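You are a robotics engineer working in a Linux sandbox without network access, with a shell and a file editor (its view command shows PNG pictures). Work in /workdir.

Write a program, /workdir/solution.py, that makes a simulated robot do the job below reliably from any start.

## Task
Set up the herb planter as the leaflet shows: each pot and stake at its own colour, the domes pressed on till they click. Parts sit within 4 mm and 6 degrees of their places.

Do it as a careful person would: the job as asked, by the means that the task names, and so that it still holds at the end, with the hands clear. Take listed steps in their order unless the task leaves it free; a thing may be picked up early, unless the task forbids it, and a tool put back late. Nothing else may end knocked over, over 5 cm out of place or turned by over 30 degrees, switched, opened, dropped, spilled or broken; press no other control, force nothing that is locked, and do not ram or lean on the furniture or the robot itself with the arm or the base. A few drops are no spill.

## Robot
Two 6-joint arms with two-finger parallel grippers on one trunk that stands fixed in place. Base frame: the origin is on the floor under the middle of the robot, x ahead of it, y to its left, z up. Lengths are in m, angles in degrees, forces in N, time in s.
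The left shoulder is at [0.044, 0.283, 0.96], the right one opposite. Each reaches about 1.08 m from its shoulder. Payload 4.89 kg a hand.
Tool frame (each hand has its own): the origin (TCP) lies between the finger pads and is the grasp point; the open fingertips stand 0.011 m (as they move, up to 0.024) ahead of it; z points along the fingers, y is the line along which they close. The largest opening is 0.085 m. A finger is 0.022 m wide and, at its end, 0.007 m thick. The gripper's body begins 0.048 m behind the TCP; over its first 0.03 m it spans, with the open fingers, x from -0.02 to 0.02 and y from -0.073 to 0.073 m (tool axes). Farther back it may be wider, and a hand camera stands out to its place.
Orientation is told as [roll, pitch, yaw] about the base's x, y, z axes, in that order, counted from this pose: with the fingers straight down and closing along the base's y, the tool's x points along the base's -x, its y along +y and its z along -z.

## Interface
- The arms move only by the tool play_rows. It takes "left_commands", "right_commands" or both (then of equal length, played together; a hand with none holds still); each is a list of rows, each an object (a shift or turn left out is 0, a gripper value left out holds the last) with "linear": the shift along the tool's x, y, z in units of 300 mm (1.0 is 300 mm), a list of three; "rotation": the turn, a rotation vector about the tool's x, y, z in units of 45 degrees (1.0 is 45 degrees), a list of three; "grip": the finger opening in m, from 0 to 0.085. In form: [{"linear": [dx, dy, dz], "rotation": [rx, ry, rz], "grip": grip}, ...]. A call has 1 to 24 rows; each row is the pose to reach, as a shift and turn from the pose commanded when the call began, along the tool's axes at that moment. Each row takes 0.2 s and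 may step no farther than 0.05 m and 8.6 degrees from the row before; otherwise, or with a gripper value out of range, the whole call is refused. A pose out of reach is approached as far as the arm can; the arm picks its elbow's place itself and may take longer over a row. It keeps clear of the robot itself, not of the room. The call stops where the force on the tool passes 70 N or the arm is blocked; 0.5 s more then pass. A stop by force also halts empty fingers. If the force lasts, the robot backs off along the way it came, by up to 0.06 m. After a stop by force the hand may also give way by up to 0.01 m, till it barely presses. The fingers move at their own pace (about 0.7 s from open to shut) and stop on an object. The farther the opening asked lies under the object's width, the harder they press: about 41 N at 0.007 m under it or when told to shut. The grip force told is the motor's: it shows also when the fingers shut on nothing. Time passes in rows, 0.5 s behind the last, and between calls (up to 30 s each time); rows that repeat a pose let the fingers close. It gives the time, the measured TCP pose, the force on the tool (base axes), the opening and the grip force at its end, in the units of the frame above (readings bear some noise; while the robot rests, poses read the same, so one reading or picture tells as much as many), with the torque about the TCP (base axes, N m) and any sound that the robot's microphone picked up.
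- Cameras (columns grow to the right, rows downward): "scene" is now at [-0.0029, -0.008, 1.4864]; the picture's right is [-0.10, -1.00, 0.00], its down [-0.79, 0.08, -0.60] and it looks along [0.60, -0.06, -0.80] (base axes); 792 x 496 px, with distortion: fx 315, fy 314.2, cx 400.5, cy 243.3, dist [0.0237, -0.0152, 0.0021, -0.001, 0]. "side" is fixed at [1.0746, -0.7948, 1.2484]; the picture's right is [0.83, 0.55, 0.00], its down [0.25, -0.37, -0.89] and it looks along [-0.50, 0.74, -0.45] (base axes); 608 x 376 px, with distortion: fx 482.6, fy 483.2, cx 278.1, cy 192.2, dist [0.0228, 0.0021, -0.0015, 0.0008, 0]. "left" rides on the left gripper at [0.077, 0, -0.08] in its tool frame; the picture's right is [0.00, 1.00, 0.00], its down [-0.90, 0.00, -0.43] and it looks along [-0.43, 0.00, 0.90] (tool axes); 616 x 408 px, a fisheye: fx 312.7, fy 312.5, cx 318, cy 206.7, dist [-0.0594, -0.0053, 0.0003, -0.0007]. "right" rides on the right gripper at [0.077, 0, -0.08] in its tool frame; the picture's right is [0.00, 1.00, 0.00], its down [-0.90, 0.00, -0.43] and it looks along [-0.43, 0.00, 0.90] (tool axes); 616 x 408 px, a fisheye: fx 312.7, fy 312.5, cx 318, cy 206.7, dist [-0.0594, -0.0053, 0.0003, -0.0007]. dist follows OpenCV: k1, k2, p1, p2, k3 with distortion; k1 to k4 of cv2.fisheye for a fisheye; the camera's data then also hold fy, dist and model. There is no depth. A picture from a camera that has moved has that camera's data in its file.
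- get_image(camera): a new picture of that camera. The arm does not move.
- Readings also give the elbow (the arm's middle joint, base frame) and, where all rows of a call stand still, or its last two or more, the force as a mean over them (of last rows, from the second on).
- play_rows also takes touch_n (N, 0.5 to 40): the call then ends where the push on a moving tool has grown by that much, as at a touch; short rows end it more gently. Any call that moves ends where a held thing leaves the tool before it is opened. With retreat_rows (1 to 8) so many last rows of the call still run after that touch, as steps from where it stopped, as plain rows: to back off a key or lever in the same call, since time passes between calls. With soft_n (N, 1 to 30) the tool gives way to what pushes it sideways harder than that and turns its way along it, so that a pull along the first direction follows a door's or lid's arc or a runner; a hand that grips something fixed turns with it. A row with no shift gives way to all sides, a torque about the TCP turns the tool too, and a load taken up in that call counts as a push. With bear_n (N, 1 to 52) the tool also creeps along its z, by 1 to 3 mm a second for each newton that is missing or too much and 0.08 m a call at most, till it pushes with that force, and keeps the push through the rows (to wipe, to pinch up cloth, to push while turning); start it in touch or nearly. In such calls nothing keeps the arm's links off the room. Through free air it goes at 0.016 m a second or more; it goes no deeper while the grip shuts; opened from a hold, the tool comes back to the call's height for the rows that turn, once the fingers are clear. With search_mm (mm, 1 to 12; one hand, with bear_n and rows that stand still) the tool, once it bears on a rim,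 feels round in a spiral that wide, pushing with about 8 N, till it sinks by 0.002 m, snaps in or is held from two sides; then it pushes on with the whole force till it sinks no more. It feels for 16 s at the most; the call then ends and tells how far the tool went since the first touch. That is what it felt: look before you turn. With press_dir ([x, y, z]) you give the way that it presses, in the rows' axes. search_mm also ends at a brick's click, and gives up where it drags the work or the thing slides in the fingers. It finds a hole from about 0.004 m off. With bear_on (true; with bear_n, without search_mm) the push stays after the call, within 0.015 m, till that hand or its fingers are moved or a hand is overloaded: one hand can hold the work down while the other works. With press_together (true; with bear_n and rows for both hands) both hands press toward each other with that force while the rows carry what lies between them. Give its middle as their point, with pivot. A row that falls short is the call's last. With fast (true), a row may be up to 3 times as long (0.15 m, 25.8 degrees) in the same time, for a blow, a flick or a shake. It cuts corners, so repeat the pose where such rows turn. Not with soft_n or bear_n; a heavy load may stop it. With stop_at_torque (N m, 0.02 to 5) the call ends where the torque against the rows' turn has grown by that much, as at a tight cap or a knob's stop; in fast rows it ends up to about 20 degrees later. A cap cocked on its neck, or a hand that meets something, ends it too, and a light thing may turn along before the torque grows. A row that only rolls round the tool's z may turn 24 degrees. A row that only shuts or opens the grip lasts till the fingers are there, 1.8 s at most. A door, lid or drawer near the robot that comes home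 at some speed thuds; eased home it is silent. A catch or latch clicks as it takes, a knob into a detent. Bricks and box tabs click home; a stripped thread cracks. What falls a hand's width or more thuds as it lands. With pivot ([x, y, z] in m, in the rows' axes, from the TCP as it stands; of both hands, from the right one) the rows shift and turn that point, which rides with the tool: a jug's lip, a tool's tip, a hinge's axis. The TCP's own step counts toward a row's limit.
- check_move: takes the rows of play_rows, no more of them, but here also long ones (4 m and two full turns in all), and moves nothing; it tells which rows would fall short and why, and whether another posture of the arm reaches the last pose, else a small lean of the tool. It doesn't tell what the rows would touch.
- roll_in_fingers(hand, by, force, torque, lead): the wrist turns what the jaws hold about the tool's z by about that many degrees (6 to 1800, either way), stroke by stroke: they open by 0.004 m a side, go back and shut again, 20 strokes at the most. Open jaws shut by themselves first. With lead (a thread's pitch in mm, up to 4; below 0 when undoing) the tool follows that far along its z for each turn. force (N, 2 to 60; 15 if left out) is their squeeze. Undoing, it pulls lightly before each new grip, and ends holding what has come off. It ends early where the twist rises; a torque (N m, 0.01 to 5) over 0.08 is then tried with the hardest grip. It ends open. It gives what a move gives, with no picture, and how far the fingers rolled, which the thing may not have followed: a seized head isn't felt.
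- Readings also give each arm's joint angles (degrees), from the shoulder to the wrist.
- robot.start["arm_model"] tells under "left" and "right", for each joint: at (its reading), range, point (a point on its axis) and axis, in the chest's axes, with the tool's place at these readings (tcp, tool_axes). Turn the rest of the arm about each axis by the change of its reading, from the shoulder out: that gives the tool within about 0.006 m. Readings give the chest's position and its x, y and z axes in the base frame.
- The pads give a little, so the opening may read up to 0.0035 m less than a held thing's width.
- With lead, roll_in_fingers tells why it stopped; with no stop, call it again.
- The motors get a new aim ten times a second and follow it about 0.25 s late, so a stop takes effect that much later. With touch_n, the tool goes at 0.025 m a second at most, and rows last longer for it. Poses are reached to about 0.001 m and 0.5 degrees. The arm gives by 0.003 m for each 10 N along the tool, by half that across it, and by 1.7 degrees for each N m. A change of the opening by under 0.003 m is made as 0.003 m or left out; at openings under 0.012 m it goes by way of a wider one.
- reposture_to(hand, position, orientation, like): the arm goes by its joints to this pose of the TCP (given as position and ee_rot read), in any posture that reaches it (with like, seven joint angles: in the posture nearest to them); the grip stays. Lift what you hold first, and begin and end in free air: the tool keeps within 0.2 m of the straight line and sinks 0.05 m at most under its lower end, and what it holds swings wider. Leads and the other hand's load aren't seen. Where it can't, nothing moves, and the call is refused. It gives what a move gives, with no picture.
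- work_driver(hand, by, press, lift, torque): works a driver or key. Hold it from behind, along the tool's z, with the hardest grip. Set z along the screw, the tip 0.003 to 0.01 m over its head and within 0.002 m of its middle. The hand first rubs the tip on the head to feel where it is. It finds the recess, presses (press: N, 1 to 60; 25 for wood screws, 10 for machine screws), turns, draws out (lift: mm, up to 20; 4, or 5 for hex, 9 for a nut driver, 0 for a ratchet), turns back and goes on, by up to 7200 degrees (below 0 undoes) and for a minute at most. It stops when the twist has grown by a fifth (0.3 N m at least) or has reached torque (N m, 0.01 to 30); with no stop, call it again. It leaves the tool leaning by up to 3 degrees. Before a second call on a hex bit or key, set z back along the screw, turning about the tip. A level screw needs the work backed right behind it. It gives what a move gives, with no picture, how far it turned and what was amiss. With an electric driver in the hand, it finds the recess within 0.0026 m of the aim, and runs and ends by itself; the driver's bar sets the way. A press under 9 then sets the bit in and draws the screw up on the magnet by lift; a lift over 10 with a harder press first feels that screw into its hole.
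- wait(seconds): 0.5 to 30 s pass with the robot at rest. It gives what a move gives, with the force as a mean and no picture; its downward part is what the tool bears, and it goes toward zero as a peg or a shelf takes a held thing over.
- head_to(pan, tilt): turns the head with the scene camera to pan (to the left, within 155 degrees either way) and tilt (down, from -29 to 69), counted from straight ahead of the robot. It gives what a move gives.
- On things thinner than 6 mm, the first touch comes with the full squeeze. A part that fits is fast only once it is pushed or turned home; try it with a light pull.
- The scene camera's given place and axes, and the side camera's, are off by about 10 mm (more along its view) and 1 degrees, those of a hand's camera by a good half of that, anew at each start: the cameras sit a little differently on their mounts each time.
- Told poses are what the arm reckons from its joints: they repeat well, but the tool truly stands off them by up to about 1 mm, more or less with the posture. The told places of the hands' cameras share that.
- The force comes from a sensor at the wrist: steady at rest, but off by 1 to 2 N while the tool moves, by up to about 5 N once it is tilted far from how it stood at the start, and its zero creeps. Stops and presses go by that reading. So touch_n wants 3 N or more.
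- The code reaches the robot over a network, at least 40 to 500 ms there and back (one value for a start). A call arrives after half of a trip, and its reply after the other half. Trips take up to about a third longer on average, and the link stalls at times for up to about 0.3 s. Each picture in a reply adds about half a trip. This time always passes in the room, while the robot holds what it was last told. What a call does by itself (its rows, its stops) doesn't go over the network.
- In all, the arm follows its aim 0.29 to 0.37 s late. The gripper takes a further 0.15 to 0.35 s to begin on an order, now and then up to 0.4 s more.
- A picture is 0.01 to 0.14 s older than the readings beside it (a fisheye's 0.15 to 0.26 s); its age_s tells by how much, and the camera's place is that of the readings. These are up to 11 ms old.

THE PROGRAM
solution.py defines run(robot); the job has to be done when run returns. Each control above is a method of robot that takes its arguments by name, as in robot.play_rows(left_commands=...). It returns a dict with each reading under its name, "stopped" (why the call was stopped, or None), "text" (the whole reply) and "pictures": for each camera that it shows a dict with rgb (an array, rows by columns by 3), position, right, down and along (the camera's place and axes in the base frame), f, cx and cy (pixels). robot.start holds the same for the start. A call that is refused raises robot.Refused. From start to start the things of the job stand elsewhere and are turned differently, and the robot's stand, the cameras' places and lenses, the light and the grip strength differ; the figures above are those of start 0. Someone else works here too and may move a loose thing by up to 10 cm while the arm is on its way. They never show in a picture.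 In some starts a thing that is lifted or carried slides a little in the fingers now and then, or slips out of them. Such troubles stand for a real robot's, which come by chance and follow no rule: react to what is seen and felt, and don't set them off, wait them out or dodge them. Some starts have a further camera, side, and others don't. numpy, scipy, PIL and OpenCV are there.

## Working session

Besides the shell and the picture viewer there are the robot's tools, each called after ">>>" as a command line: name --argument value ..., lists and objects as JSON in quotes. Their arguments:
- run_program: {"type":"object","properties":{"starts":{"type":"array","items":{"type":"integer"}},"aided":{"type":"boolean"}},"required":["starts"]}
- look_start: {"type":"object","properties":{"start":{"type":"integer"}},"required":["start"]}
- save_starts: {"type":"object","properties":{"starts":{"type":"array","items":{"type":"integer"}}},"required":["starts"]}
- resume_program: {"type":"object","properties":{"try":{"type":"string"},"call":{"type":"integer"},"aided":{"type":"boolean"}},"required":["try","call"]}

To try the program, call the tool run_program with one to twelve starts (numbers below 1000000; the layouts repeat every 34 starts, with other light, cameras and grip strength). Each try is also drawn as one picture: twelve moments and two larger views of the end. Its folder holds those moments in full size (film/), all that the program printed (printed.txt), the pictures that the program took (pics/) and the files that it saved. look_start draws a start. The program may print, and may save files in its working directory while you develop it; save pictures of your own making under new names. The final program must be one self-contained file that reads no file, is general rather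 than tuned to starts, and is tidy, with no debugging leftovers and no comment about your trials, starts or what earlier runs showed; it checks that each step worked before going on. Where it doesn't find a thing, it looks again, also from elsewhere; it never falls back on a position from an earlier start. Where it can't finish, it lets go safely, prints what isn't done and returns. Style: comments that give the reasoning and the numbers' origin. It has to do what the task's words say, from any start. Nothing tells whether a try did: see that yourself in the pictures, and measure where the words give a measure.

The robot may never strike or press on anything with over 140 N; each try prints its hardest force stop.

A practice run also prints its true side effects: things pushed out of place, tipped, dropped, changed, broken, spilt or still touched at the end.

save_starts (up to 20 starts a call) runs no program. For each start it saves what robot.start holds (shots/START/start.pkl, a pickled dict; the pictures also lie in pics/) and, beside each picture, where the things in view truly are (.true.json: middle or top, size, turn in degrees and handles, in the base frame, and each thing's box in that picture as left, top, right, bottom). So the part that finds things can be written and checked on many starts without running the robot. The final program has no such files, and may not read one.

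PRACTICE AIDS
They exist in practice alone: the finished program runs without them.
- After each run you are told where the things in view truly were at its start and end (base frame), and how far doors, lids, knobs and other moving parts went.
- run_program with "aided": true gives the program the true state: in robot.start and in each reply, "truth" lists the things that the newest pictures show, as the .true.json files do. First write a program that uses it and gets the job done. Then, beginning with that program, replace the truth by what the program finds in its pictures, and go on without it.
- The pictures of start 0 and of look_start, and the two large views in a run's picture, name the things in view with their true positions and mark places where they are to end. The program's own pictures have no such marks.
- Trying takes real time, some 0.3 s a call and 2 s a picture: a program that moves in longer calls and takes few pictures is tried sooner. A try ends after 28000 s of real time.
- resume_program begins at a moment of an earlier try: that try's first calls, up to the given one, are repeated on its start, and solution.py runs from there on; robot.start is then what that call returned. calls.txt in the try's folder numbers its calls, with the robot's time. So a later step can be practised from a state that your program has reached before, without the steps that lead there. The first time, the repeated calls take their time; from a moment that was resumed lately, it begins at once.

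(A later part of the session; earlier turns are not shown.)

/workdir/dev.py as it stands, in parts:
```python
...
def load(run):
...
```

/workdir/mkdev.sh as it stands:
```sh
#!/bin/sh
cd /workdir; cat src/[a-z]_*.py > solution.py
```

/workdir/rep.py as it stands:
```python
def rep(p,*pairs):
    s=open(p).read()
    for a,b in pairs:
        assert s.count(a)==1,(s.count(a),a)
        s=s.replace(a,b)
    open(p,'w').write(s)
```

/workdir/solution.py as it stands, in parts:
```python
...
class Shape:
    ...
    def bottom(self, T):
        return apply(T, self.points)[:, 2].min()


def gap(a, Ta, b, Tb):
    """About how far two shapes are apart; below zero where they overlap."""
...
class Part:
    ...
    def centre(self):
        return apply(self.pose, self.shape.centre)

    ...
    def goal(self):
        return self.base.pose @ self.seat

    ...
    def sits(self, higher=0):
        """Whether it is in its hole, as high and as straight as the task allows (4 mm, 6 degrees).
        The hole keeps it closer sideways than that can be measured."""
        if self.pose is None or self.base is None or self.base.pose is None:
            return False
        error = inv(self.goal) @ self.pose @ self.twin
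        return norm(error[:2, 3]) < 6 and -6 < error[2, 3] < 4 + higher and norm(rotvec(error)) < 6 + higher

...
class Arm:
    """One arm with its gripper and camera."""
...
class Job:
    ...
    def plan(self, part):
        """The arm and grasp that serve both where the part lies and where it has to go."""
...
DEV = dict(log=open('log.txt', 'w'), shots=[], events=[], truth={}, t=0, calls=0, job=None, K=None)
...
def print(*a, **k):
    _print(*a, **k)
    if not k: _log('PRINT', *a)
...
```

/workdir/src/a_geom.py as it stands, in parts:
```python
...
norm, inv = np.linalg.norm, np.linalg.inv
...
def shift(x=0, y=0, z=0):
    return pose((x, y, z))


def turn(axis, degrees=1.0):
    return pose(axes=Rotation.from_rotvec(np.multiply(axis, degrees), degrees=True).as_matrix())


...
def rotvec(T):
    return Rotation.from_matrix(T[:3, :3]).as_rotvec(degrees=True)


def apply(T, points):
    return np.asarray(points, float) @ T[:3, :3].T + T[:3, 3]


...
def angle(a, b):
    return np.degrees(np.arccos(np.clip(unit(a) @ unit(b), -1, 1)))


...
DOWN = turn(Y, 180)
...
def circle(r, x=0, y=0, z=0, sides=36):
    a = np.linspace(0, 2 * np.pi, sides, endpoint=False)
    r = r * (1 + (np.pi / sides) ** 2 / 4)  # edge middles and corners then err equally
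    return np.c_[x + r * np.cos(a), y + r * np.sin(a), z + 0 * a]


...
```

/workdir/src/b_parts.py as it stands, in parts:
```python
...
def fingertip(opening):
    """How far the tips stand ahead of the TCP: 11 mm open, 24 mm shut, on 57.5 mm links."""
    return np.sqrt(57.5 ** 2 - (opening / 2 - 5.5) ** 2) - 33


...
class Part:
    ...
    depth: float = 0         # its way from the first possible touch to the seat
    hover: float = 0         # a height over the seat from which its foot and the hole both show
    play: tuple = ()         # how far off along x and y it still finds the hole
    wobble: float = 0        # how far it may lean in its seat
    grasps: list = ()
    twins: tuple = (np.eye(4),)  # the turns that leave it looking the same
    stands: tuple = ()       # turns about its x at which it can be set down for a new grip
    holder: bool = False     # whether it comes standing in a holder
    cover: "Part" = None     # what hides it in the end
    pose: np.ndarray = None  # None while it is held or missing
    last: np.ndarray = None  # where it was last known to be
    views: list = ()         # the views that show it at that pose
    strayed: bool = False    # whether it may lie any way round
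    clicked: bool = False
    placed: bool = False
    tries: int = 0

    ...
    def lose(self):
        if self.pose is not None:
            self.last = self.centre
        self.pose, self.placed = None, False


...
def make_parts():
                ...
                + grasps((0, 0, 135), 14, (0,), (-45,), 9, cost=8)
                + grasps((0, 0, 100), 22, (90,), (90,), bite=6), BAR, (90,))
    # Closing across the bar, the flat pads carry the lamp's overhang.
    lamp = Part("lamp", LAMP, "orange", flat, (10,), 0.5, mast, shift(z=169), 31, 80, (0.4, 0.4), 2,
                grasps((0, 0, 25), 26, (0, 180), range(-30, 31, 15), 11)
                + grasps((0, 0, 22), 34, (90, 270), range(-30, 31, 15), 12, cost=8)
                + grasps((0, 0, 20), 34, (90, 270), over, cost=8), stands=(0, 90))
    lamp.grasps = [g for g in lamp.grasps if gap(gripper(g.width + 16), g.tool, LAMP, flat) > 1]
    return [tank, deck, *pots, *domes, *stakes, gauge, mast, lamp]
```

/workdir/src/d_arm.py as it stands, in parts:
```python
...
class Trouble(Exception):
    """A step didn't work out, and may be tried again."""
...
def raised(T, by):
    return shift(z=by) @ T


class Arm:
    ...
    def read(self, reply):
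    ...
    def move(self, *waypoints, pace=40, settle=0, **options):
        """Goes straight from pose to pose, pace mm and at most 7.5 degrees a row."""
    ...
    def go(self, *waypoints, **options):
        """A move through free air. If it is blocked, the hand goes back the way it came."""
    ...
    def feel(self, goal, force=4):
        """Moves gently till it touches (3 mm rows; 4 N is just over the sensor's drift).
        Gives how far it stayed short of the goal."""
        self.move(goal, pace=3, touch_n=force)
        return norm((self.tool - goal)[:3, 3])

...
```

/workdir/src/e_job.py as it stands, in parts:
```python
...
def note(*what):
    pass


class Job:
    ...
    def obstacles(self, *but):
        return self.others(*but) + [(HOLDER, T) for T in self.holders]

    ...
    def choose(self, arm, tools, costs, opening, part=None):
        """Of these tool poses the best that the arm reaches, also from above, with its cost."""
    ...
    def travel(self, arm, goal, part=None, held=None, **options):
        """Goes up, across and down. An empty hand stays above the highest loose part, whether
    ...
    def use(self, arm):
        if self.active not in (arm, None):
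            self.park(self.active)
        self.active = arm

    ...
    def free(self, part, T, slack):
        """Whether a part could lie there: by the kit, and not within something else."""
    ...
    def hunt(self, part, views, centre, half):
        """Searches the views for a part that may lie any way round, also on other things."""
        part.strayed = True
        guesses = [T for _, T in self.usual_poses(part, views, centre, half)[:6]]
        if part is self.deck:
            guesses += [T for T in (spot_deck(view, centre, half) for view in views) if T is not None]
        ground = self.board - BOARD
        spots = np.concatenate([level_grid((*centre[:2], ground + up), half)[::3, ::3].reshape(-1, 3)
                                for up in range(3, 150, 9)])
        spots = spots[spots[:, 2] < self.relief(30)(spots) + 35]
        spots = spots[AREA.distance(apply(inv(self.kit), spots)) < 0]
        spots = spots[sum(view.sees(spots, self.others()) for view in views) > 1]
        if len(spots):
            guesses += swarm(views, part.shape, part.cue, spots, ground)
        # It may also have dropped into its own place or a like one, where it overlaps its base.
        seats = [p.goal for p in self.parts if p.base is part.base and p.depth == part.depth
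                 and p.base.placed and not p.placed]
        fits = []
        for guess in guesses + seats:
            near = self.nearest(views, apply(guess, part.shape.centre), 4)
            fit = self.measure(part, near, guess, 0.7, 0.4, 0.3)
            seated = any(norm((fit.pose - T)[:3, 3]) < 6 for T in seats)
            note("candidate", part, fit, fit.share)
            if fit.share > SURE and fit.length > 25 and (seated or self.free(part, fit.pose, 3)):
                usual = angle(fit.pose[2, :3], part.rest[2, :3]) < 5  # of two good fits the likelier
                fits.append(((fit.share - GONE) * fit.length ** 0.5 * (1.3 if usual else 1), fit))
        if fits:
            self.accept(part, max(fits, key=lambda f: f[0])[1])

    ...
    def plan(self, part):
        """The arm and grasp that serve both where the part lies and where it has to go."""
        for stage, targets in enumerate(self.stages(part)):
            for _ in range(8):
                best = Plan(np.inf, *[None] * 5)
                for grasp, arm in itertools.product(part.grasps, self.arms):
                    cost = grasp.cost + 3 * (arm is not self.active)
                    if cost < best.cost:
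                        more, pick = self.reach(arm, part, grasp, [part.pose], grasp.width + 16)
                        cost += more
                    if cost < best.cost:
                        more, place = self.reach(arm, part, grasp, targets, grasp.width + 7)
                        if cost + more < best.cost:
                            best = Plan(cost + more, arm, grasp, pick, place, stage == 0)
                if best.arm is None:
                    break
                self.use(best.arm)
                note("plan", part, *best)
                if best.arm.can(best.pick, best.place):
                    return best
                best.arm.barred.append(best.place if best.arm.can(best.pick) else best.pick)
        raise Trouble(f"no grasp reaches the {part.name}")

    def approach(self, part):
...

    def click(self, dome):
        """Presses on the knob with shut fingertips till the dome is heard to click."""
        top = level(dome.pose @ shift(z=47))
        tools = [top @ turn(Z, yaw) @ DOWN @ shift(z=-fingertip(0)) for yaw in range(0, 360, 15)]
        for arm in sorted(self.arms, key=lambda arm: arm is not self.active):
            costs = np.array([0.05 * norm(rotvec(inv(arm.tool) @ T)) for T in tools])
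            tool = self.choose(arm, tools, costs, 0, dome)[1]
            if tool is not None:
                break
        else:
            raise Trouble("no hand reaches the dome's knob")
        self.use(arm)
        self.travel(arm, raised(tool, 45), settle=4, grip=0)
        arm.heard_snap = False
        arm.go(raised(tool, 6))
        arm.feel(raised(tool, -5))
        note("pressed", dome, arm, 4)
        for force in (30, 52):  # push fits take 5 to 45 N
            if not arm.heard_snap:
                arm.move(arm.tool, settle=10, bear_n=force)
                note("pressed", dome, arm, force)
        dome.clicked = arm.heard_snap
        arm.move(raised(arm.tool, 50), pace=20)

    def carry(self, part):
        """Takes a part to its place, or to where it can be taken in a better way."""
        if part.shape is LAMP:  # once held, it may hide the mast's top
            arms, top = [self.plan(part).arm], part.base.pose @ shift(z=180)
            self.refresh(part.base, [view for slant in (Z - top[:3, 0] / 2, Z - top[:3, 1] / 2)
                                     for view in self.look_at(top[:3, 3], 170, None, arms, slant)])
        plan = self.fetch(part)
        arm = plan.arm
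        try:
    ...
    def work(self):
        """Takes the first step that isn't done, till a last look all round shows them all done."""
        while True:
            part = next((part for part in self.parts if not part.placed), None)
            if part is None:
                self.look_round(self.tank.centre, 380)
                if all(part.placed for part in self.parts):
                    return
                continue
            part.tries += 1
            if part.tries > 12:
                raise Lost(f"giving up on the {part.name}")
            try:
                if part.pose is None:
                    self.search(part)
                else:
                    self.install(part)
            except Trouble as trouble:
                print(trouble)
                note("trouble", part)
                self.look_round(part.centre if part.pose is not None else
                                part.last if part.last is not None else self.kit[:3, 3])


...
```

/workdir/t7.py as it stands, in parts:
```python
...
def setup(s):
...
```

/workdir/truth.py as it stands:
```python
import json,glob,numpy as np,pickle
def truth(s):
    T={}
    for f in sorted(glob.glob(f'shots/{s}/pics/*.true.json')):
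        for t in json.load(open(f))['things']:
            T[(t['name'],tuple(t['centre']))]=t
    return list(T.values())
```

```bash
cd /workdir && python - <<'E'
from rep import rep
s=open('src/e_job.py').read()
a=s.index("    def click(self, dome):"); b=s.index("    def carry(self, part):")
s=s[:a]+'''    def touch(self, part, point, leans=(0,), slack=5):
        """Lowers shut fingertips onto a point on or beside a part, whose height is known within
        slack, till they touch. Gives the arm, or None if no hand has room there."""
        tools = [shift(*point) @ shift(z=11 * abs(np.sin(np.radians(lean)))) @ turn(Z, yaw) @ turn(Y, lean)
                 @ DOWN @ shift(z=-fingertip(0)) for yaw in range(0, 360, 15) for lean in leans]
        for arm in sorted(self.arms, key=lambda arm: arm is not self.active):
            costs = np.array([0.05 * norm(rotvec(inv(arm.tool) @ T)) + 0.1 * angle(T[:3, 2], -Z) for T in tools])
            tool = self.choose(arm, tools, costs, 0, part)[1]
            if tool is not None:
                self.use(arm)
                self.travel(arm, raised(tool, 40 + slack), settle=4, grip=0)
                arm.heard_snap = False
                arm.go(raised(tool, slack + 1))
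                arm.feel(raised(tool, -slack))
                return arm
        return None

    def click(self, dome):
        """Presses on the knob till the dome is heard to click."""
        arm = self.touch(dome, apply(dome.pose, (0, 0, 47)))
        if arm is None:
            raise Trouble("no hand reaches the dome's knob")
        note("pressed", dome, arm, 4)
        for force in (30, 52):  # push fits take 5 to 45 N
            if not arm.heard_snap:
                arm.move(arm.tool, settle=10, bear_n=force)
                note("pressed", dome, arm, force)
        dome.clicked = arm.heard_snap
        arm.move(raised(arm.tool, 50), pace=20)

    def drag(self, part):
        """Draws a fallen part 60 mm toward the open, by fingertips set behind it or else on it."""
        points = apply(part.pose, part.shape.bulk.points) - part.centre
        crowd = KDTree(np.concatenate([apply(T, shape.points) for shape, T in self.obstacles(part)]))
        ways = [way for way in circle(1, sides=12)
                if all(self.free(part, shift(*way * far) @ part.pose, 2) for far in (20, 40, 60))]
        ways.sort(key=lambda way: -crowd.query(part.centre + 60 * way)[0])
        for behind, way in itertools.product((True, False), ways[:3]):
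            back = -(points @ way).min()
            back, height = (back + 20, points[:, 2].min()) if behind else (back / 2, points[:, 2].max() - 3)
            arm = self.touch(part, part.centre - back * way + height * Z, (0, -25, 25, -45, 45), 15)
            if arm:
                note("drag", part, behind, way, arm.tool[:3, 3], arm.force)
                # A millimetre down keeps some 3 N on it; 12 N mean that something is in the way.
                arm.feel(shift(*way * (80 if behind else 60) - Z) @ arm.tool, 12)
                arm.move(raised(arm.tool, 50), pace=20)
                part.lose()
                return

'''+s[b:]
open('src/e_job.py','w').write(s)
rep('src/e_job.py',
('''        raise Trouble(f"no grasp reaches the {part.name}")
''','''        if part.strayed and part.tries > 1:  # its fellows, which may have been in the way, are gone
            self.drag(part)
        raise Trouble(f"no grasp reaches the {part.name}")
'''),
('''        """Takes the first step that isn't done, till a last look all round shows them all done."""
        while True:
            part = next((part for part in self.parts if not part.placed), None)
            if part is None:
''','''        """Takes the first step that isn't done, till a last look all round shows them all done.
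        Within a step, a part that gave trouble waits till the others are out of its way."""
        while True:
            part = min((p for p in self.parts if not p.placed), key=lambda p: (p.step, p.tries), default=None)
            if part is None:
'''),
("if p.base is part.base and p.depth == part.depth\n                 and p.base.placed and not p.placed]","if p.step == part.step and p.base.placed and not p.placed]"))
rep('src/b_parts.py',
('''    cover: "Part" = None ''','''    step: int = 0            # its step in the leaflet
    cover: "Part" = None '''),
('''    return [tank, deck, *pots, *domes, *stakes, gauge, mast, lamp]
''','''    steps = [[tank], [deck], pots, domes, stakes, [gauge], [mast], [lamp]]
    for number, parts in enumerate(steps):
        for part in parts:
            part.step = number
    return sum(steps, [])
'''))
E
grep -n "^def step\|[^_.]step(" src/[a-e]*.py | head; ./mkdev.sh; grep -n "play_rows\|get_image" runs/024_start21/calls.txt | sed -n '112,122p' | cut -c1-90
```

```text
src/a_geom.py:39:def step(six):
src/c_vision.py:142:        return self.pivot @ step(move[:6]) @ inv(self.pivot) @ self.guess, step(move[6:])
src/d_arm.py:149:            poses += [last @ step(six * k / n) for k in range(1, n + 1)]
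145:145 312.1 s play_rows
146:146 313.3 s play_rows
147:147 314.6 s play_rows
148:148 316.0 s play_rows
149:149 318.2 s play_rows
151:151 322.9 s play_rows
152:152 323.1 s get_image
154:154 329.1 s play_rows
155:155 329.2 s get_image
157:157 334.7 s play_rows
158:158 334.9 s get_image
```

```bash
cd /workdir && cat > mkresume.py <<'E'
# solution.py that takes up a logged run at the last event at or before a call; extra code may follow
import sys,pickle,base64,subprocess,numpy as np
run,call=sys.argv[1],int(sys.argv[2]); extra=sys.argv[3] if len(sys.argv)>3 else 'pass'
d=pickle.load(open(f'runs/{run}/dev.pkl','rb')); E=d['events']
first=[e for e in E if e['what']=='plan'][0]; ev=[e for e in E if e['call']<=call][-1]
st=dict(start=d['start'],mounts=d['mounts'],first=first['poses'],poses=ev['poses'],board=ev['board'],K=ev['K'],part=ev['part'])
st['start'].pop('truth',None)
subprocess.run('./mkdev.sh')
open('solution.py','a').write(f'''
import base64
ST = pickle.loads(base64.b64decode({base64.b64encode(pickle.dumps(st))!r}))
_run2 = run
def lay_out(s):
    DEV['K'] = ST['K']; s.board = ST['board']; s.kit = ST['first']['tank']; P = {{p.name: p for p in s.parts}}
    for a in s.arms: a.mount = ST['mounts'][a.side]
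    s.active = min(s.arms, key=lambda a: a.tool[2, 3])
    for p in s.parts:
        T = ST['first'][p.name]
        if T is not None and p.holder: s.holders.append(T)
        if T is not None and 0 in p.stands and abs(T[2, 3] - s.board) < 3: s.spots.append(apply(T, p.shape.centre)[:2])
        p.pose = ST['poses'][p.name]; p.placed = p.clicked = p is s.tank or p.sits()
        if p.pose is None: p.last = apply(T, p.shape.centre)
    part = P[ST['part']]
    {extra}
Job.lay_out = lay_out
def run(robot):
    class R:
        start = dict(ST['start'], **{{k: v for k, v in robot.start.items()}})
        def __getattr__(s, n): return getattr(robot, n)
    _run2(R())
''')
E
cat > t28.py <<'E'
# offline: does drag find a way for lying parts near the planter?
from t7 import *
import sys
rng=np.random.default_rng(int(sys.argv[1])); Arm.can=lambda *a:True; Job.park=Job.travel=lambda *a,**k:None
Arm.go=Arm.move=lambda *a,**k:None
def feel(s,g,f=4): s.tool=g
Arm.feel=feel
for s in map(int,sys.argv[2:]):
    J,K=setup(s); J.holders=[p.pose for p in J.parts if p.holder]; J.kit=J.tank.pose
    J.spots=[p.centre[:2] for p in J.parts if 0 in p.stands]
    for p in J.parts[1:]:
        if p.name in sys.argv[0:0] or p.name in('red pot','red stake','gauge','mast','lamp'):
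            t0=time.time(); start=p.centre; out=[]
            for k in range(6):
                while True:
                    tilt={'pot':76}.get(p.name.split()[-1],90) if p.name!='lamp' else rng.choice([0,0,90,180])
                    rest=turn(Z,rng.uniform(0,360))@turn(X,-tilt)@shift(*-p.shape.centre); f=rng.uniform()
                    T=shift(*(f*start+(1-f)*p.goal[:3,3]+rng.normal(0,50,3))[:2])@raised(rest,J.board-p.shape.bottom(rest))
                    c=apply(inv(J.kit)@T,p.shape.centre)
                    if (abs(c[0])>159 or abs(c[1])>50) and all(gap(p.shape,T,*o)>1 for o in J.obstacles(p)): break
                p.pose=T; p.strayed=True; p.tries=2; n=''; got=[]
                def note(w,*a):
                    if w=='drag': got.append(a)
                Job.plan.__globals__['note']=note
                for _ in range(6):
                    was=p.pose; got.clear()
                    try:
                        pl=J.plan(p); J.active=pl.arm; p.pose=pl.place@inv(pl.grasp.tool); n+='F' if pl.final else 's'
                        if pl.final: break
                    except Trouble:
                        if not got: n+='X'; break
                        n+='b' if got[0][1] else 'o'; p.pose=shift(*got[0][2]*60)@was
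                out.append(n+(f"({tilt};{c[0]:.0f},{c[1]:.0f})" if 'F' not in n else ''))
            print(s,p.name,f'{time.time()-t0:.0f}s',' '.join(out),flush=True)
        p.pose=p.goal
E
(timeout 1500 python t28.py 1 0 > /tmp/a.txt 2>&1 &) ; (timeout 1500 python t28.py 2 9 > /tmp/b.txt 2>&1 &)
python mkresume.py 024_start21 161 "part.strayed = True; part.tries = 2; [setattr(p, 'tries', 6) for p in s.parts if p.step == part.step and p is not part]; s.parts[4:] = [p for p in s.parts[4:]]; [setattr(p, 'tries', 13) for p in s.parts if p.step > part.step]" && python -c "import solution"; sed -n '159,163p' runs/024_start21/calls.txt
```

```text
159 335.3 s check_move
160 340.3 s play_rows
161 340.5 s get_image
162 370.7 s check_move
163 376.2 s play_rows
```

```bash
cat /tmp/a.txt | tail -30; echo ----; cat /tmp/b.txt | tail -30; cd /workdir; wc -l src/*.py; ls runs | tail -15; ps aux | grep t28 | head
```

```text
----
9 red pot 19s sF sF sF sF sF sF
  164 src/a_geom.py
  238 src/b_parts.py
  337 src/c_vision.py
  189 src/d_arm.py
  715 src/e_job.py
   99 src/z_dev.py
 1742 total
023_start5
023_start6
023_start9
024_start17
024_start18
024_start19
024_start20
024_start21
024_start22
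024_start23
024_start24
024_start25
024_start26
024_start27
024_start9
agent     7949  0.0  0.0   7696  3248 ?        S    20:19   0:00 timeout 1500 python t28.py 1 0
agent     7951  0.0  0.0   7696  3212 ?        S    20:19   0:00 timeout 1500 python t28.py 2 9
agent     7989  0.0  0.0   4320  2676 ?        S    20:19   0:00 grep t28
```

```bash
cd /workdir; cat src/e_job.py
```

```text
# ----------------------------------------------------------------------------------- the job

SEEN = 0.25  # a fit's quality is 0.35 to 0.8 on the thing itself, and mostly under 0.2 on clutter
SURE = 0.33  # asked where many poses are tried, or where a wrong one would lead the fingers
GONE = 0.15  # with less than this share of its edges a thing isn't there any more

Plan = collections.namedtuple("Plan", "cost arm grasp pick place final")


def note(*what):
    pass


class Job:
    def __init__(self, robot):
        self.robot = robot
        self.arms = [Arm(robot, side) for side in ("left", "right")]
        self.parts = make_parts()
        self.tank, self.deck = self.parts[:2]
        self.active = None  # the arm at work; the other one is parked
        self.board = None   # the height of the kit's board
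        self.kit = None     # the tank's first pose, by which board and leaflet are known
        self.holders = []   # poses of the holders in which stakes and gauge stood
        self.spots = []     # where parts stood on the bare board: places to set one down
        self.mistaken = []  # (shape, place) where a closer look found nothing

    # -- where things are

    def others(self, *but):
        things = [(p.shape, p.pose) for p in self.parts if p.pose is not None and p not in but]
        return things + ([] if self.kit is None else [(LEAFLET, self.kit)])

    def obstacles(self, *but):
        return self.others(*but) + [(HOLDER, T) for T in self.holders]

    def relief(self, margin):
        """Gives a function for the height of the highest known thing within margin of points."""
        def cells(places):  # 10 mm wide, over all that the arms reach
            return tuple((places[:, :2] / 10 + 150).astype(int).clip(0, 299).T)

        tops = np.full((300, 300), float(self.board))
        for shape, T in self.obstacles():
            places = apply(T, shape.bulk.points)
            np.maximum.at(tops, cells(places), places[:, 2])
        tops = ndimage.maximum_filter(tops, margin // 5 + 1)
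        return lambda places: tops[cells(places)]

    def room(self, arm, tool, opening, part):
        """The least room that hand and arm have in this pose, but for the part they go for."""
        shape, links = hand(int(opening)), arm.links(tool)
        gaps = [min(gap(shape, tool, other, T), other.distance(apply(inv(T), links)).min() - 65)
                for other, T in self.obstacles(part)]
        # Beside the board a part lies lower. Fingers may brush the ground, as they feel their way.
        ground = min(self.board, part.shape.bottom(part.pose)) if part else self.board
        return min([shape.bottom(tool) - ground + 3] + gaps)

    def choose(self, arm, tools, costs, opening, part=None):
        """Of these tool poses the best that the arm reaches, also from above, with its cost."""
        best, found = np.inf, None
        if not len(tools):
            return best, found
        lifted = [raised(T, 100) for T in tools]
        costs = costs + arm.strain(tools) + np.where(arm.solve(lifted)[1], 0, np.inf)
        for k in np.argsort(costs):
            if costs[k] >= best:
                break
            room = self.room(arm, tools[k], opening, part)
            cost = costs[k] + 0.5 * max(0, 7 - room) ** 2
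            if room > 0.5 and cost < best:
                best, found = cost, tools[k]
        return best, found

    # -- moving about

    def travel(self, arm, goal, part=None, held=None, **options):
        """Goes up, across and down. An empty hand stays above the highest loose part, whether
        seen or not; a part is carried no higher than it takes to clear what lies under it."""
        points = hand(int(max(arm.opening, options.get("grip", 0)))).points
        floor, clear, pace = 78, 15, 40
        if part:
            # A held part may slide down the pads, and its far end may droop by some 12 degrees.
            points = np.r_[points, apply(held, part.shape.bulk.points)]
            floor, clear, pace = part.lift - 12, 20 + 0.2 * part.shape.radius, 30
        tops, route = self.relief(20), arm.route(arm.tool, goal, pace)
        needs = [T[2, 3] + (tops(p).clip(self.board + floor) + clear - p[:, 2]).max()
                 for T in route for p in [apply(T, points)]]
        needs = np.maximum(ndimage.maximum_filter1d(needs, 3), min(arm.tool[2, 3], goal[2, 3]))
        if not part:
            needs = np.maximum(needs, [T[2, 3] for T in route])
        needs[[0, -1]] = np.maximum(needs[[0, -1]], (arm.tool[2, 3], goal[2, 3]))
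        heights = np.minimum(np.maximum.accumulate(needs), np.maximum.accumulate(needs[::-1])[::-1])
        route = [raised(T, height - T[2, 3]) for T, height in zip(route, heights)]
        # The arm lags by 0.3 s; repeating the corners keeps it from cutting them.
        up = [route[0]] * 2 if heights[0] > arm.tool[2, 3] + 3 else []
        down = [route[-1]] * 2 + [goal] if heights[-1] > goal[2, 3] + 3 else []
        arm.go(*up, *route[1:-1], route[-1] if down else goal, *down, pace=pace + 5, **options)

    def park(self, arm):
        """Raises the hand and swings it out to its own side, clear of the other arm's work."""
        side = np.sign(arm.pivots[0, 1])
        self.travel(arm, shift(*arm.pivots[0, :2], self.board + 450) @ turn(Z, 45 * side)
                    @ shift(420) @ DOWN)

    def use(self, arm):
        if self.active not in (arm, None):
            self.park(self.active)
        self.active = arm

    def look_at(self, point, distance, like=None, arms=None, slant=None):
        """Takes a picture of a point: with the tool turned about as in like, or from the
        direction slant, or else from above. Gives it in a list, empty if no hand gets there."""
        def cost(arm, T):
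            if like is not None:
                return 0.1 * norm(rotvec(inv(like) @ T))
            lean, roll = angle(T[:3, 2], -Z), norm(rotvec(inv(arm.tool) @ T))
            if slant is None:
                return 0.2 * lean + 0.02 * roll
            return 0.05 * lean + 0.02 * roll + 0.3 * angle((T @ CAMERA)[:3, 3] - point, slant)

        # 18 degrees off the tool's axis the point shows well, and above the fingers.
        back = inv(shift(*CAMERA[:3, 3]) @ turn(Y, -18) @ shift(z=distance))
        tools = [shift(*point) @ turn(Z, yaw) @ turn(Y, lean) @ DOWN @ turn(Y, -18) @ back
                 for yaw in range(0, 360, 15) for lean in range(-40, 41, 20)]
        for _ in range(5):
            options = []
            for arm in arms or self.arms:
                costs = np.array([cost(arm, T) for T in tools]) + 6 * (arm is not self.active)
                options.append((*self.choose(arm, tools, costs, 85), arm))
            _, tool, arm = min(options, key=lambda option: option[0])
            if tool is None:
                break
            with contextlib.suppress(Trouble):
                self.use(arm)
                if arm.can(tool):
                    self.travel(arm, tool, settle=3, grip=85)
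                    return [arm.look()]
                arm.barred.append(tool)
        return []

    # -- finding things

    def find_deck(self):
        """The head looks for the deck, first as it stands, then with the arms out of the way."""
        pictures = self.robot.start["pictures"]
        for pan in (None, 0, -30, 30):
            if pan is not None:
                self.robot.head_to(pan=pan, tilt=50)
                pictures = self.robot.get_image(camera="scene")["pictures"]
            # All that the arms reach, at about the height of a table.
            self.deck.pose = spot_deck(View(pictures["scene"]), (550, 0, 760), 750)
            self.board = 760 if self.deck.pose is None else self.deck.pose[2, 3] - 18
            if pan is None:
                for arm in self.arms:
                    self.park(arm)
            if self.deck.pose is not None:
                return
        raise Lost("the deck isn't to be seen")

    def calibrate(self, arm):
        """Finds how the hand's camera sits on its mount, from the deck seen from all round.
        Turns about the vertical show the sideways error, leans the error along the tool.
        Gives the pictures, or none if it didn't work."""
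        deck, arm.mount = self.deck, np.eye(4)
        views = self.look_at(deck.centre, 320, arms=[arm])
        found = spot_deck(views[0], deck.centre, 300) if views else None
        if found is None:
            return []
        deck.pose = Fit(views, DECK, found, (3, 3, 6, 0, 0, 1)).pose
        for yaw, lean, distance in ((90, 20, 210), (90, -20, 190), (180, 20, 220), (180, -20, 220),
                                    (0, -20, 220), (0, 20, 220), (-90, 0, 190)):
            like = deck.pose @ turn(Z, yaw) @ turn(Y, lean) @ DOWN
            views += self.look_at(deck.centre, distance, like, [arm])
        for size in (1, 0.3):  # the task tells of some 6 mm and 0.6 degrees
            fit = Fit(views, DECK, deck.pose, size * np.array((6, 6, 6, 0, 0, 1)),
                      mount_spread=size * np.array((5, 5, 5, 0.6, 0.6, 0.6)))
            deck.pose, arm.mount = fit.pose, arm.mount @ fit.mount
        note("calibrated", deck, fit)
        deck.views, self.board = views[-3:], deck.pose[2, 3] - 18
        return views if fit.support.min() > SEEN else []

    def survey(self):
        """Pictures of the board and its borders, most spots from two or more of them."""
        stations = [(x, -110) for x in (360, 150, -60, -270)] + [(x, 80) for x in (-270, -60, 150, 360)]
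        return [view for x, y in stations for view in self.look_at(apply(self.kit, (x, y, -65)), 310)]

    def measure(self, part, views, guess, *sizes):
        """Fits a loose part in the views, once for each size: that scales how far off it may be."""
        tilt = 12 if part.strayed and part.base else part.tilt
        # The tank stands on the board, whose height is known better than its white rim shows it.
        spread = np.array((6, 6, 4 * (part is not self.tank), tilt, tilt, 300 / part.shape.radius))
        for size in sizes:
            centre = apply(guess, (0, 0, 47) if part.shape is DOME else part.shape.centre)
            holder = [(HOLDER, guess)] if part.holder and not part.strayed else []
            fit = Fit(views, part.shape, guess, size * spread, pose(centre), self.obstacles(part) + holder)
            guess = fit.pose
        return fit

    def free(self, part, T, slack):
        """Whether a part could lie there: by the kit, and not within something else."""
        middle = apply(T, part.shape.centre)
        if self.kit is not None and AREA.distance(apply(inv(self.kit), [middle]))[0] > 0:
            return False
        if part.shape.bottom(T) < self.board - BOARD - 2 * slack:
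            return False
        if sum(shape is part.shape and norm(place - middle) < 15 for shape, place in self.mistaken) > 1:
            return False
        return all(gap(part.shape, T, *thing) > -slack for thing in self.others(part))

    def nearest(self, views, point, count):
        tall = [(shape, T) for shape, T in self.others() if shape is LEAFLET]
        return sorted((view for view in views if view.sees(point[None], tall)[0]),
                      key=lambda view: norm(view.camera[:3, 3] - point))[:count]

    def usual_poses(self, part, views, centre, half):
        """Scores and guesses for a part that lies as it does in the kit."""
        turns = range(0, 360, int(500 / part.shape.radius)) if part.twins is not ROUND else [0]
        tall = [(shape, T) for shape, T in self.others(part) if shape in (TANK, LEAFLET)]
        guesses = spot(views, part.shape, part.cue, raised(part.rest, self.board),
                       np.add(self.board, part.cuts), turns, centre, half, tall)
        return list(itertools.islice((g for g in guesses if self.free(part, g[1], 7)), 20))

    def accept(self, part, fit):
        part.pose, part.views = fit.pose, fit.views
        # A stake's faces look alike. A standing one keeps facing the way it does; a lying one
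        # gets its upper face, and so the leaning hand, to the side away from the domes.
        if "stake" in part.name and fit.pose[:3, 1] @ (self.kit[:3, 1] - 2 * Z) < 0:
            part.pose = fit.pose @ turn(Z, 180)
        note("found", part, fit)

    def find(self, part, views, centre, half):
        """Searches the views for a part that lies as it does in the kit."""
        fits = []
        for score, guess in self.usual_poses(part, views, centre, half):
            fit = self.measure(part, self.nearest(views, apply(guess, part.shape.centre), 3), guess, 1, 0.4)
            note("candidate", part, fit, score)
            if min(fit.quality, fit.share) > SEEN and self.free(part, fit.pose, 2.5):
                fits.append((fit.quality + score / 4, fit))
        if fits:
            self.accept(part, max(fits, key=lambda f: f[0])[1])

    def hunt(self, part, views, centre, half):
        """Searches the views for a part that may lie any way round, also on other things."""
        part.strayed = True
        guesses = [T for _, T in self.usual_poses(part, views, centre, half)[:6]]
        if part is self.deck:
            guesses += [T for T in (spot_deck(view, centre, half) for view in views) if T is not None]
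        ground = self.board - BOARD
        spots = np.concatenate([level_grid((*centre[:2], ground + up), half)[::3, ::3].reshape(-1, 3)
                                for up in range(3, 150, 9)])
        spots = spots[spots[:, 2] < self.relief(30)(spots) + 35]
        spots = spots[AREA.distance(apply(inv(self.kit), spots)) < 0]
        spots = spots[sum(view.sees(spots, self.others()) for view in views) > 1]
        if len(spots):
            guesses += swarm(views, part.shape, part.cue, spots, ground)
        # It may also have dropped into its own place or a like one, where it overlaps its base.
        seats = [p.goal for p in self.parts if p.step == part.step and p.base.placed and not p.placed]
        fits = []
        for guess in guesses + seats:
            near = self.nearest(views, apply(guess, part.shape.centre), 4)
            fit = self.measure(part, near, guess, 0.7, 0.4, 0.3)
            seated = any(norm((fit.pose - T)[:3, 3]) < 6 for T in seats)
            note("candidate", part, fit, fit.share)
            if fit.share > SURE and fit.length > 25 and (seated or self.free(part, fit.pose, 3)):
                usual = angle(fit.pose[2, :3], part.rest[2, :3]) < 5  # of two good fits the likelier
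                fits.append(((fit.share - GONE) * fit.length ** 0.5 * (1.3 if usual else 1), fit))
        if fits:
            self.accept(part, max(fits, key=lambda f: f[0])[1])

    def take_stock(self, views, centre, half):
        """Brings what is known of the things round a place up to date."""
        def around(place):
            return place is None or norm((place - centre)[:2]) < half

        if (self.tank.pose is None or around(self.tank.centre)) and not self.find_planter(views, centre):
< truncated lines 275-416 >
...rt)
        arm.go(pick @ shift(z=-40))
        if arm.feel(pick, 6) > 3:
            arm.barred.append(pick)
            arm.release(grasp.width + 16)
            raise Trouble(f"the fingers met something beside the {part.name}")
        arm.go(pick, settle=1)
        arm.grip(grasp.squeeze)
        note("gripped", part, arm)
        part.lose()
        return plan

    def check_hold(self, part, plan):
        if not plan.arm.holds(plan.grasp):
            raise Trouble(f"the {part.name} isn't in the fingers")

    def set_down(self, part, plan, tool):
        """Lowers the held part till it touches, at a tool pose or else where the hand is."""
        arm, held = plan.arm, inv(plan.grasp.tool)
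        with contextlib.suppress(Trouble):
            self.travel(arm, raised(tool, part.lift), part, held, settle=2)
        if arm.holds(plan.grasp):
            arm.feel(raised(arm.tool, self.board - 20 - part.shape.bottom(arm.tool @ held)))
        part.pose, part.views = arm.tool @ held, []
        if not arm.holds(plan.grasp):
            part.lose()
        note("setdown", part)
        arm.release(plan.grasp.width + 12)

    def see_held(self, part, arm, held, high=None):
        """Measures in one picture how a part sits in the fingers, and where its base is.

        It can only slide along the pads and turn between them. A picture tells depth poorly,
        so a slide counts only if it fits clearly better. Once the foot has touched the hole's
        rim, so much higher than expected, its height settles where it is on the line of sight.
        """
        view, guess = arm.look(), arm.tool @ held
        fit, slid = (Fit([view], part.shape, guess, spread, arm.tool, self.others(), toned=False)
                     for spread in ((0.7, 0.3, 0.7, 0.2, 0.7, 0.5), (4, 0.3, 4, 0.3, 6, 1)))
        shares = fit.share, slid.share
        if slid.share > fit.share + 0.08:
            fit = slid
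        if high is not None:
            sight, error = (fit.pose - view.camera)[:3, 3], (fit.pose - guess)[2, 3] + high
            if abs(error) < 5:  # else it has touched something other than the rim
                fit.pose = shift(*(-error * sight / sight[2])) @ fit.pose
        note("held", part, fit, arm, held, *shares, high)
        if fit.share < GONE:
            raise Trouble(f"the {part.name} doesn't show in the fingers")
        if not self.refresh(part.base, [view], [(part.shape, fit.pose)]):
            self.tank.lose()  # so that the whole planter is looked over
            raise Trouble(f"the {part.base.name} isn't where it was")
        return inv(arm.tool) @ fit.pose

    def insert(self, part, plan):
        """Brings the held part over its hole and feels it in, by light touches."""
        arm, held = plan.arm, inv(plan.grasp.tool)
        seat = inv(part.base.pose) @ plan.place @ held

        def miss(tool):
            return (inv(part.base.pose) @ tool @ held - seat)[:3, 3]

        self.travel(arm, raised(plan.place, part.hover), part, held, settle=3)
        self.check_hold(part, plan)
        held = self.see_held(part, arm, held)
        # Where the hole may lie, seen from the aim. Across the camera's view the picture is
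        # good to 0.4 mm, along it to 0.7 mm, and now and then it errs by three times that.
        line = np.arange(-40, 41) / 10
        offsets = np.stack(np.meshgrid(line, line, indexing="ij"), -1)
        across = unit((inv(part.base.pose) @ arm.tool)[:2, 1])
        square = (offsets @ across / 0.4) ** 2 + (offsets @ (across[::-1] * (1, -1)) / 0.7) ** 2
        belief = np.exp(-square / 2) + 0.02 * np.exp(-square / 18)
        for peck in range(30):
            chance = ndimage.uniform_filter(belief, [int(20 * p) + 1 for p in part.play], mode="constant")
            offset = offsets[np.unravel_index(chance.argmax(), chance.shape)]
            aim = part.base.pose @ shift(*offset) @ seat @ inv(held)
            for _ in range(3):  # each move ends some 0.5 mm off, by chance
                arm.go(raised(aim, part.depth + 4), pace=10, settle=1)
                if (abs(miss(arm.tool)[:2] - offset) < np.add(part.play, 0.1).clip(0, 0.7)).all():
                    break
            arm.feel(raised(aim, -3))
            touched = arm.tool
            note("peck", part, offset, miss(touched), arm)
            self.check_hold(part, plan)
            high = miss(touched)[2] - part.depth
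            if high < -min(7, 0.4 * part.depth):
                break
            if peck % 3 == 0:
                # Another height each time puts the foot before another background.
                rise = (0.7, 1.3, 1)[peck // 3 % 3] * (part.hover - part.depth)
                arm.go(raised(touched, rise), pace=10, settle=3)
                held = self.see_held(part, arm, held, high)
            else:
                arm.go(raised(touched, 2))
            tried = (abs(offsets - miss(touched)[:2]) < part.play).all(-1)
            belief *= 1 - 0.85 * ndimage.gaussian_filter(tried * 1.0, 1.5)
        else:
            arm.barred.append(plan.place)  # another grasp may do better
            raise Trouble(f"the {part.name} doesn't go in")
        for force in (7, 12):
            if miss(arm.tool)[2] > 1.5:
                arm.feel(raised(arm.tool, -miss(arm.tool)[2] - 3), force)
                note("push", part, offset, miss(arm.tool), arm)
        part.pose = arm.tool @ held
        arm.release(plan.grasp.width + 7)

    def refresh(self, part, views, more=()):
        """A fresh measure of something that a part goes into; it may have been nudged.
        Tells whether it is there, as far as can be seen."""
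        spread, pivot = np.array((0.7, 0.7, 0.2, 0.05, 0.05, 0.2)), part.pose
        if part.name == "mast":  # it leans by up to 1.2 degrees in its socket
            spread, pivot = np.array((0.4, 0.4, 0.3, 0.8, 0.8, 0.5)), part.pose @ shift(z=20)
        for size in (1, 6):
            fit = Fit(views, part.shape, part.pose, spread * (size, size, 1, 1, 1, size), pivot,
                      self.others(part) + list(more))
            note("base", part, fit)
            if fit.share > SURE:
                part.pose = fit.pose
                break
        return fit.share > GONE or fit.length < 12

    def check(self, part, views):
        """Measures a part in its hole. A picture tells depth poorly, so the part counts as off
        its seat only if that fits better."""
        home = part.home
        # The hole holds it sideways, but the mast's top may sway.
        play = np.add(part.play, 0.3).clip(0, 1) + np.radians(part.base.wobble) * abs(part.seat[2, 3])
        fit, off = (Fit(views, part.shape, raised(home, up), (*play, *spread),
                        home @ shift(z=part.depth / 2), self.others(part), toned=part.shape is DOME)
                    for up, spread in ((0, (0.3, part.wobble, part.wobble, 1)),
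                                       (max(0, (part.pose - home)[2, 3]), (3, 2, 2, 1.5))))
        shares = fit.share, off.share
        if off.share > fit.share + 0.03:
            fit = off
        note("check", part, fit, inv(home) @ fit.pose, *shares)
        if fit.length > 12:  # else too little of it shows
            part.pose, part.views = fit.pose, views
            if fit.quality < GONE:
                part.lose()

    def touch(self, part, point, leans=(0,), slack=5):
        """Lowers shut fingertips onto a point on or beside a part, whose height is known within
        slack, till they touch. Gives the arm, or None if no hand has room there."""
        tools = [shift(*point) @ shift(z=11 * abs(np.sin(np.radians(lean)))) @ turn(Z, yaw) @ turn(Y, lean)
                 @ DOWN @ shift(z=-fingertip(0)) for yaw in range(0, 360, 15) for lean in leans]
        for arm in sorted(self.arms, key=lambda arm: arm is not self.active):
            costs = np.array([0.05 * norm(rotvec(inv(arm.tool) @ T)) + 0.1 * angle(T[:3, 2], -Z) for T in tools])
            tool = self.choose(arm, tools, costs, 0, part)[1]
            if tool is not None:
                self.use(arm)
                self.travel(arm, raised(tool, 40 + slack), settle=4, grip=0)
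                arm.heard_snap = False
                arm.go(raised(tool, slack + 1))
                arm.feel(raised(tool, -slack))
                return arm
        return None

    def click(self, dome):
        """Presses on the knob till the dome is heard to click."""
        arm = self.touch(dome, apply(dome.pose, (0, 0, 47)))
        if arm is None:
            raise Trouble("no hand reaches the dome's knob")
        note("pressed", dome, arm, 4)
        for force in (30, 52):  # push fits take 5 to 45 N
            if not arm.heard_snap:
                arm.move(arm.tool, settle=10, bear_n=force)
                note("pressed", dome, arm, force)
        dome.clicked = arm.heard_snap
        arm.move(raised(arm.tool, 50), pace=20)

    def drag(self, part):
        """Draws a fallen part 60 mm toward the open, by fingertips set behind it or else on it."""
        points = apply(part.pose, part.shape.bulk.points) - part.centre
        crowd = KDTree(np.concatenate([apply(T, shape.points) for shape, T in self.obstacles(part)]))
        ways = [way for way in circle(1, sides=12)
                if all(self.free(part, shift(*way * far) @ part.pose, 2) for far in (20, 40, 60))]
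        ways.sort(key=lambda way: -crowd.query(part.centre + 60 * way)[0])
        for behind, way in itertools.product((True, False), ways[:3]):
            back = -(points @ way).min()
            back, height = (back + 20, points[:, 2].min()) if behind else (back / 2, points[:, 2].max() - 3)
            arm = self.touch(part, part.centre - back * way + height * Z, (0, -25, 25, -45, 45), 15)
            if arm:
                note("drag", part, behind, way, arm.tool[:3, 3], arm.force)
                # A millimetre down keeps some 3 N on it; 12 N mean that something is in the way.
                arm.feel(shift(*way * (80 if behind else 60) - Z) @ arm.tool, 12)
                arm.move(raised(arm.tool, 50), pace=20)
                part.lose()
                return

    def carry(self, part):
        """Takes a part to its place, or to where it can be taken in a better way."""
        if part.shape is LAMP:  # once held, it may hide the mast's top
            arms, top = [self.plan(part).arm], part.base.pose @ shift(z=180)
            self.refresh(part.base, [view for slant in (Z - top[:3, 0] / 2, Z - top[:3, 1] / 2)
                                     for view in self.look_at(top[:3, 3], 170, None, arms, slant)])
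        plan = self.fetch(part)
        arm = plan.arm
        try:
            self.check_hold(part, plan)
            arm.go(raised(arm.tool, part.lift), pace=8)
            self.check_hold(part, plan)
            part.clicked = arm.heard_snap = False
            if plan.final:
                self.insert(part, plan)
        except Trouble:
            if arm.holds(plan.grasp):
                self.set_down(part, plan, plan.pick)
            else:
                part.last = apply(arm.tool @ inv(plan.grasp.tool), part.shape.centre)
                arm.release(plan.grasp.width + 16)
            raise
        if plan.final:
            part.clicked, view = arm.heard_snap, arm.look()
            self.refresh(part.base, [view])
            self.check(part, [view])
            if not part.sits():
                raise Trouble(f"the {part.name} doesn't seem to be home")
        else:
            self.set_down(part, plan, plan.place)
            self.look_round(apply(plan.place, (0, 0, 0)))

    def install(self, part):
        """One try at getting a part, which has been found, into its place."""
        if not part.sits():
            self.carry(part)
        if part.sits():
            part.pose = part.pose @ part.twin
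            if part.shape is DOME and not part.clicked:
                self.click(part)
            part.placed = part.shape is not DOME or part.clicked
            if not part.placed:
                self.carry(part)  # lifted off and set on anew, it may click at the next try

    def lay_out(self):
        """Calibrates the hands' cameras and finds all the parts."""
        self.find_deck()
        views = {arm: self.calibrate(arm) or self.calibrate(arm) for arm in self.arms}
        self.arms = [arm for arm in self.arms if views[arm]]
        if not self.arms:
            raise Lost("the hands' cameras don't make out the deck")
        views = sum(views.values(), [])
        for distance in (400, 330):
            views += self.look_at(apply(self.deck.pose, (0, 130, 0)), distance)
            if self.find_planter(views, self.deck.centre):
                break
        else:
            raise Lost("the tank isn't to be seen")
        self.kit = self.tank.pose
        views = self.survey()
        self.tank.pose = self.measure(self.tank, views, self.tank.pose, 1, 0.3).pose
        for part in self.parts[2:]:
            self.find(part, views, self.tank.centre, 540)
            if part.pose is not None and part.holder:
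                self.holders.append(part.pose)
            if part.pose is not None and 0 in part.stands and abs(part.pose[2, 3] - self.board) < 3:
                self.spots.append(part.centre[:2])
        for part in self.parts[2:]:
            if part.pose is None:
                self.hunt(part, views, self.tank.centre, 540)
                if part.pose is not None:
                    part.lose()
                    self.look_round(part.last)

    def work(self):
        """Takes the first step that isn't done, till a last look all round shows them all done.
        Within a step, a part that gave trouble waits till the others are out of its way."""
        while True:
            part = min((p for p in self.parts if not p.placed), key=lambda p: (p.step, p.tries), default=None)
            if part is None:
                self.look_round(self.tank.centre, 380)
                if all(part.placed for part in self.parts):
                    return
                continue
            part.tries += 1
            if part.tries > 12:
                raise Lost(f"giving up on the {part.name}")
            try:
                if part.pose is None:
                    self.search(part)
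                else:
                    self.install(part)
            except Trouble as trouble:
                print(trouble)
                note("trouble", part)
                self.look_round(part.centre if part.pose is not None else
                                part.last if part.last is not None else self.kit[:3, 3])


def run(robot):
    job = Job(robot)
    try:
        job.lay_out()
        job.work()
    except (Lost, Trouble) as trouble:
        print(trouble)
    if job.active:
        with contextlib.suppress(Trouble):
            job.park(job.active)
    left = [part.name for part in job.parts[1:] if not part.placed]
    print("Not done: " + ", ".join(left) if left else "The planter is set up.")
```

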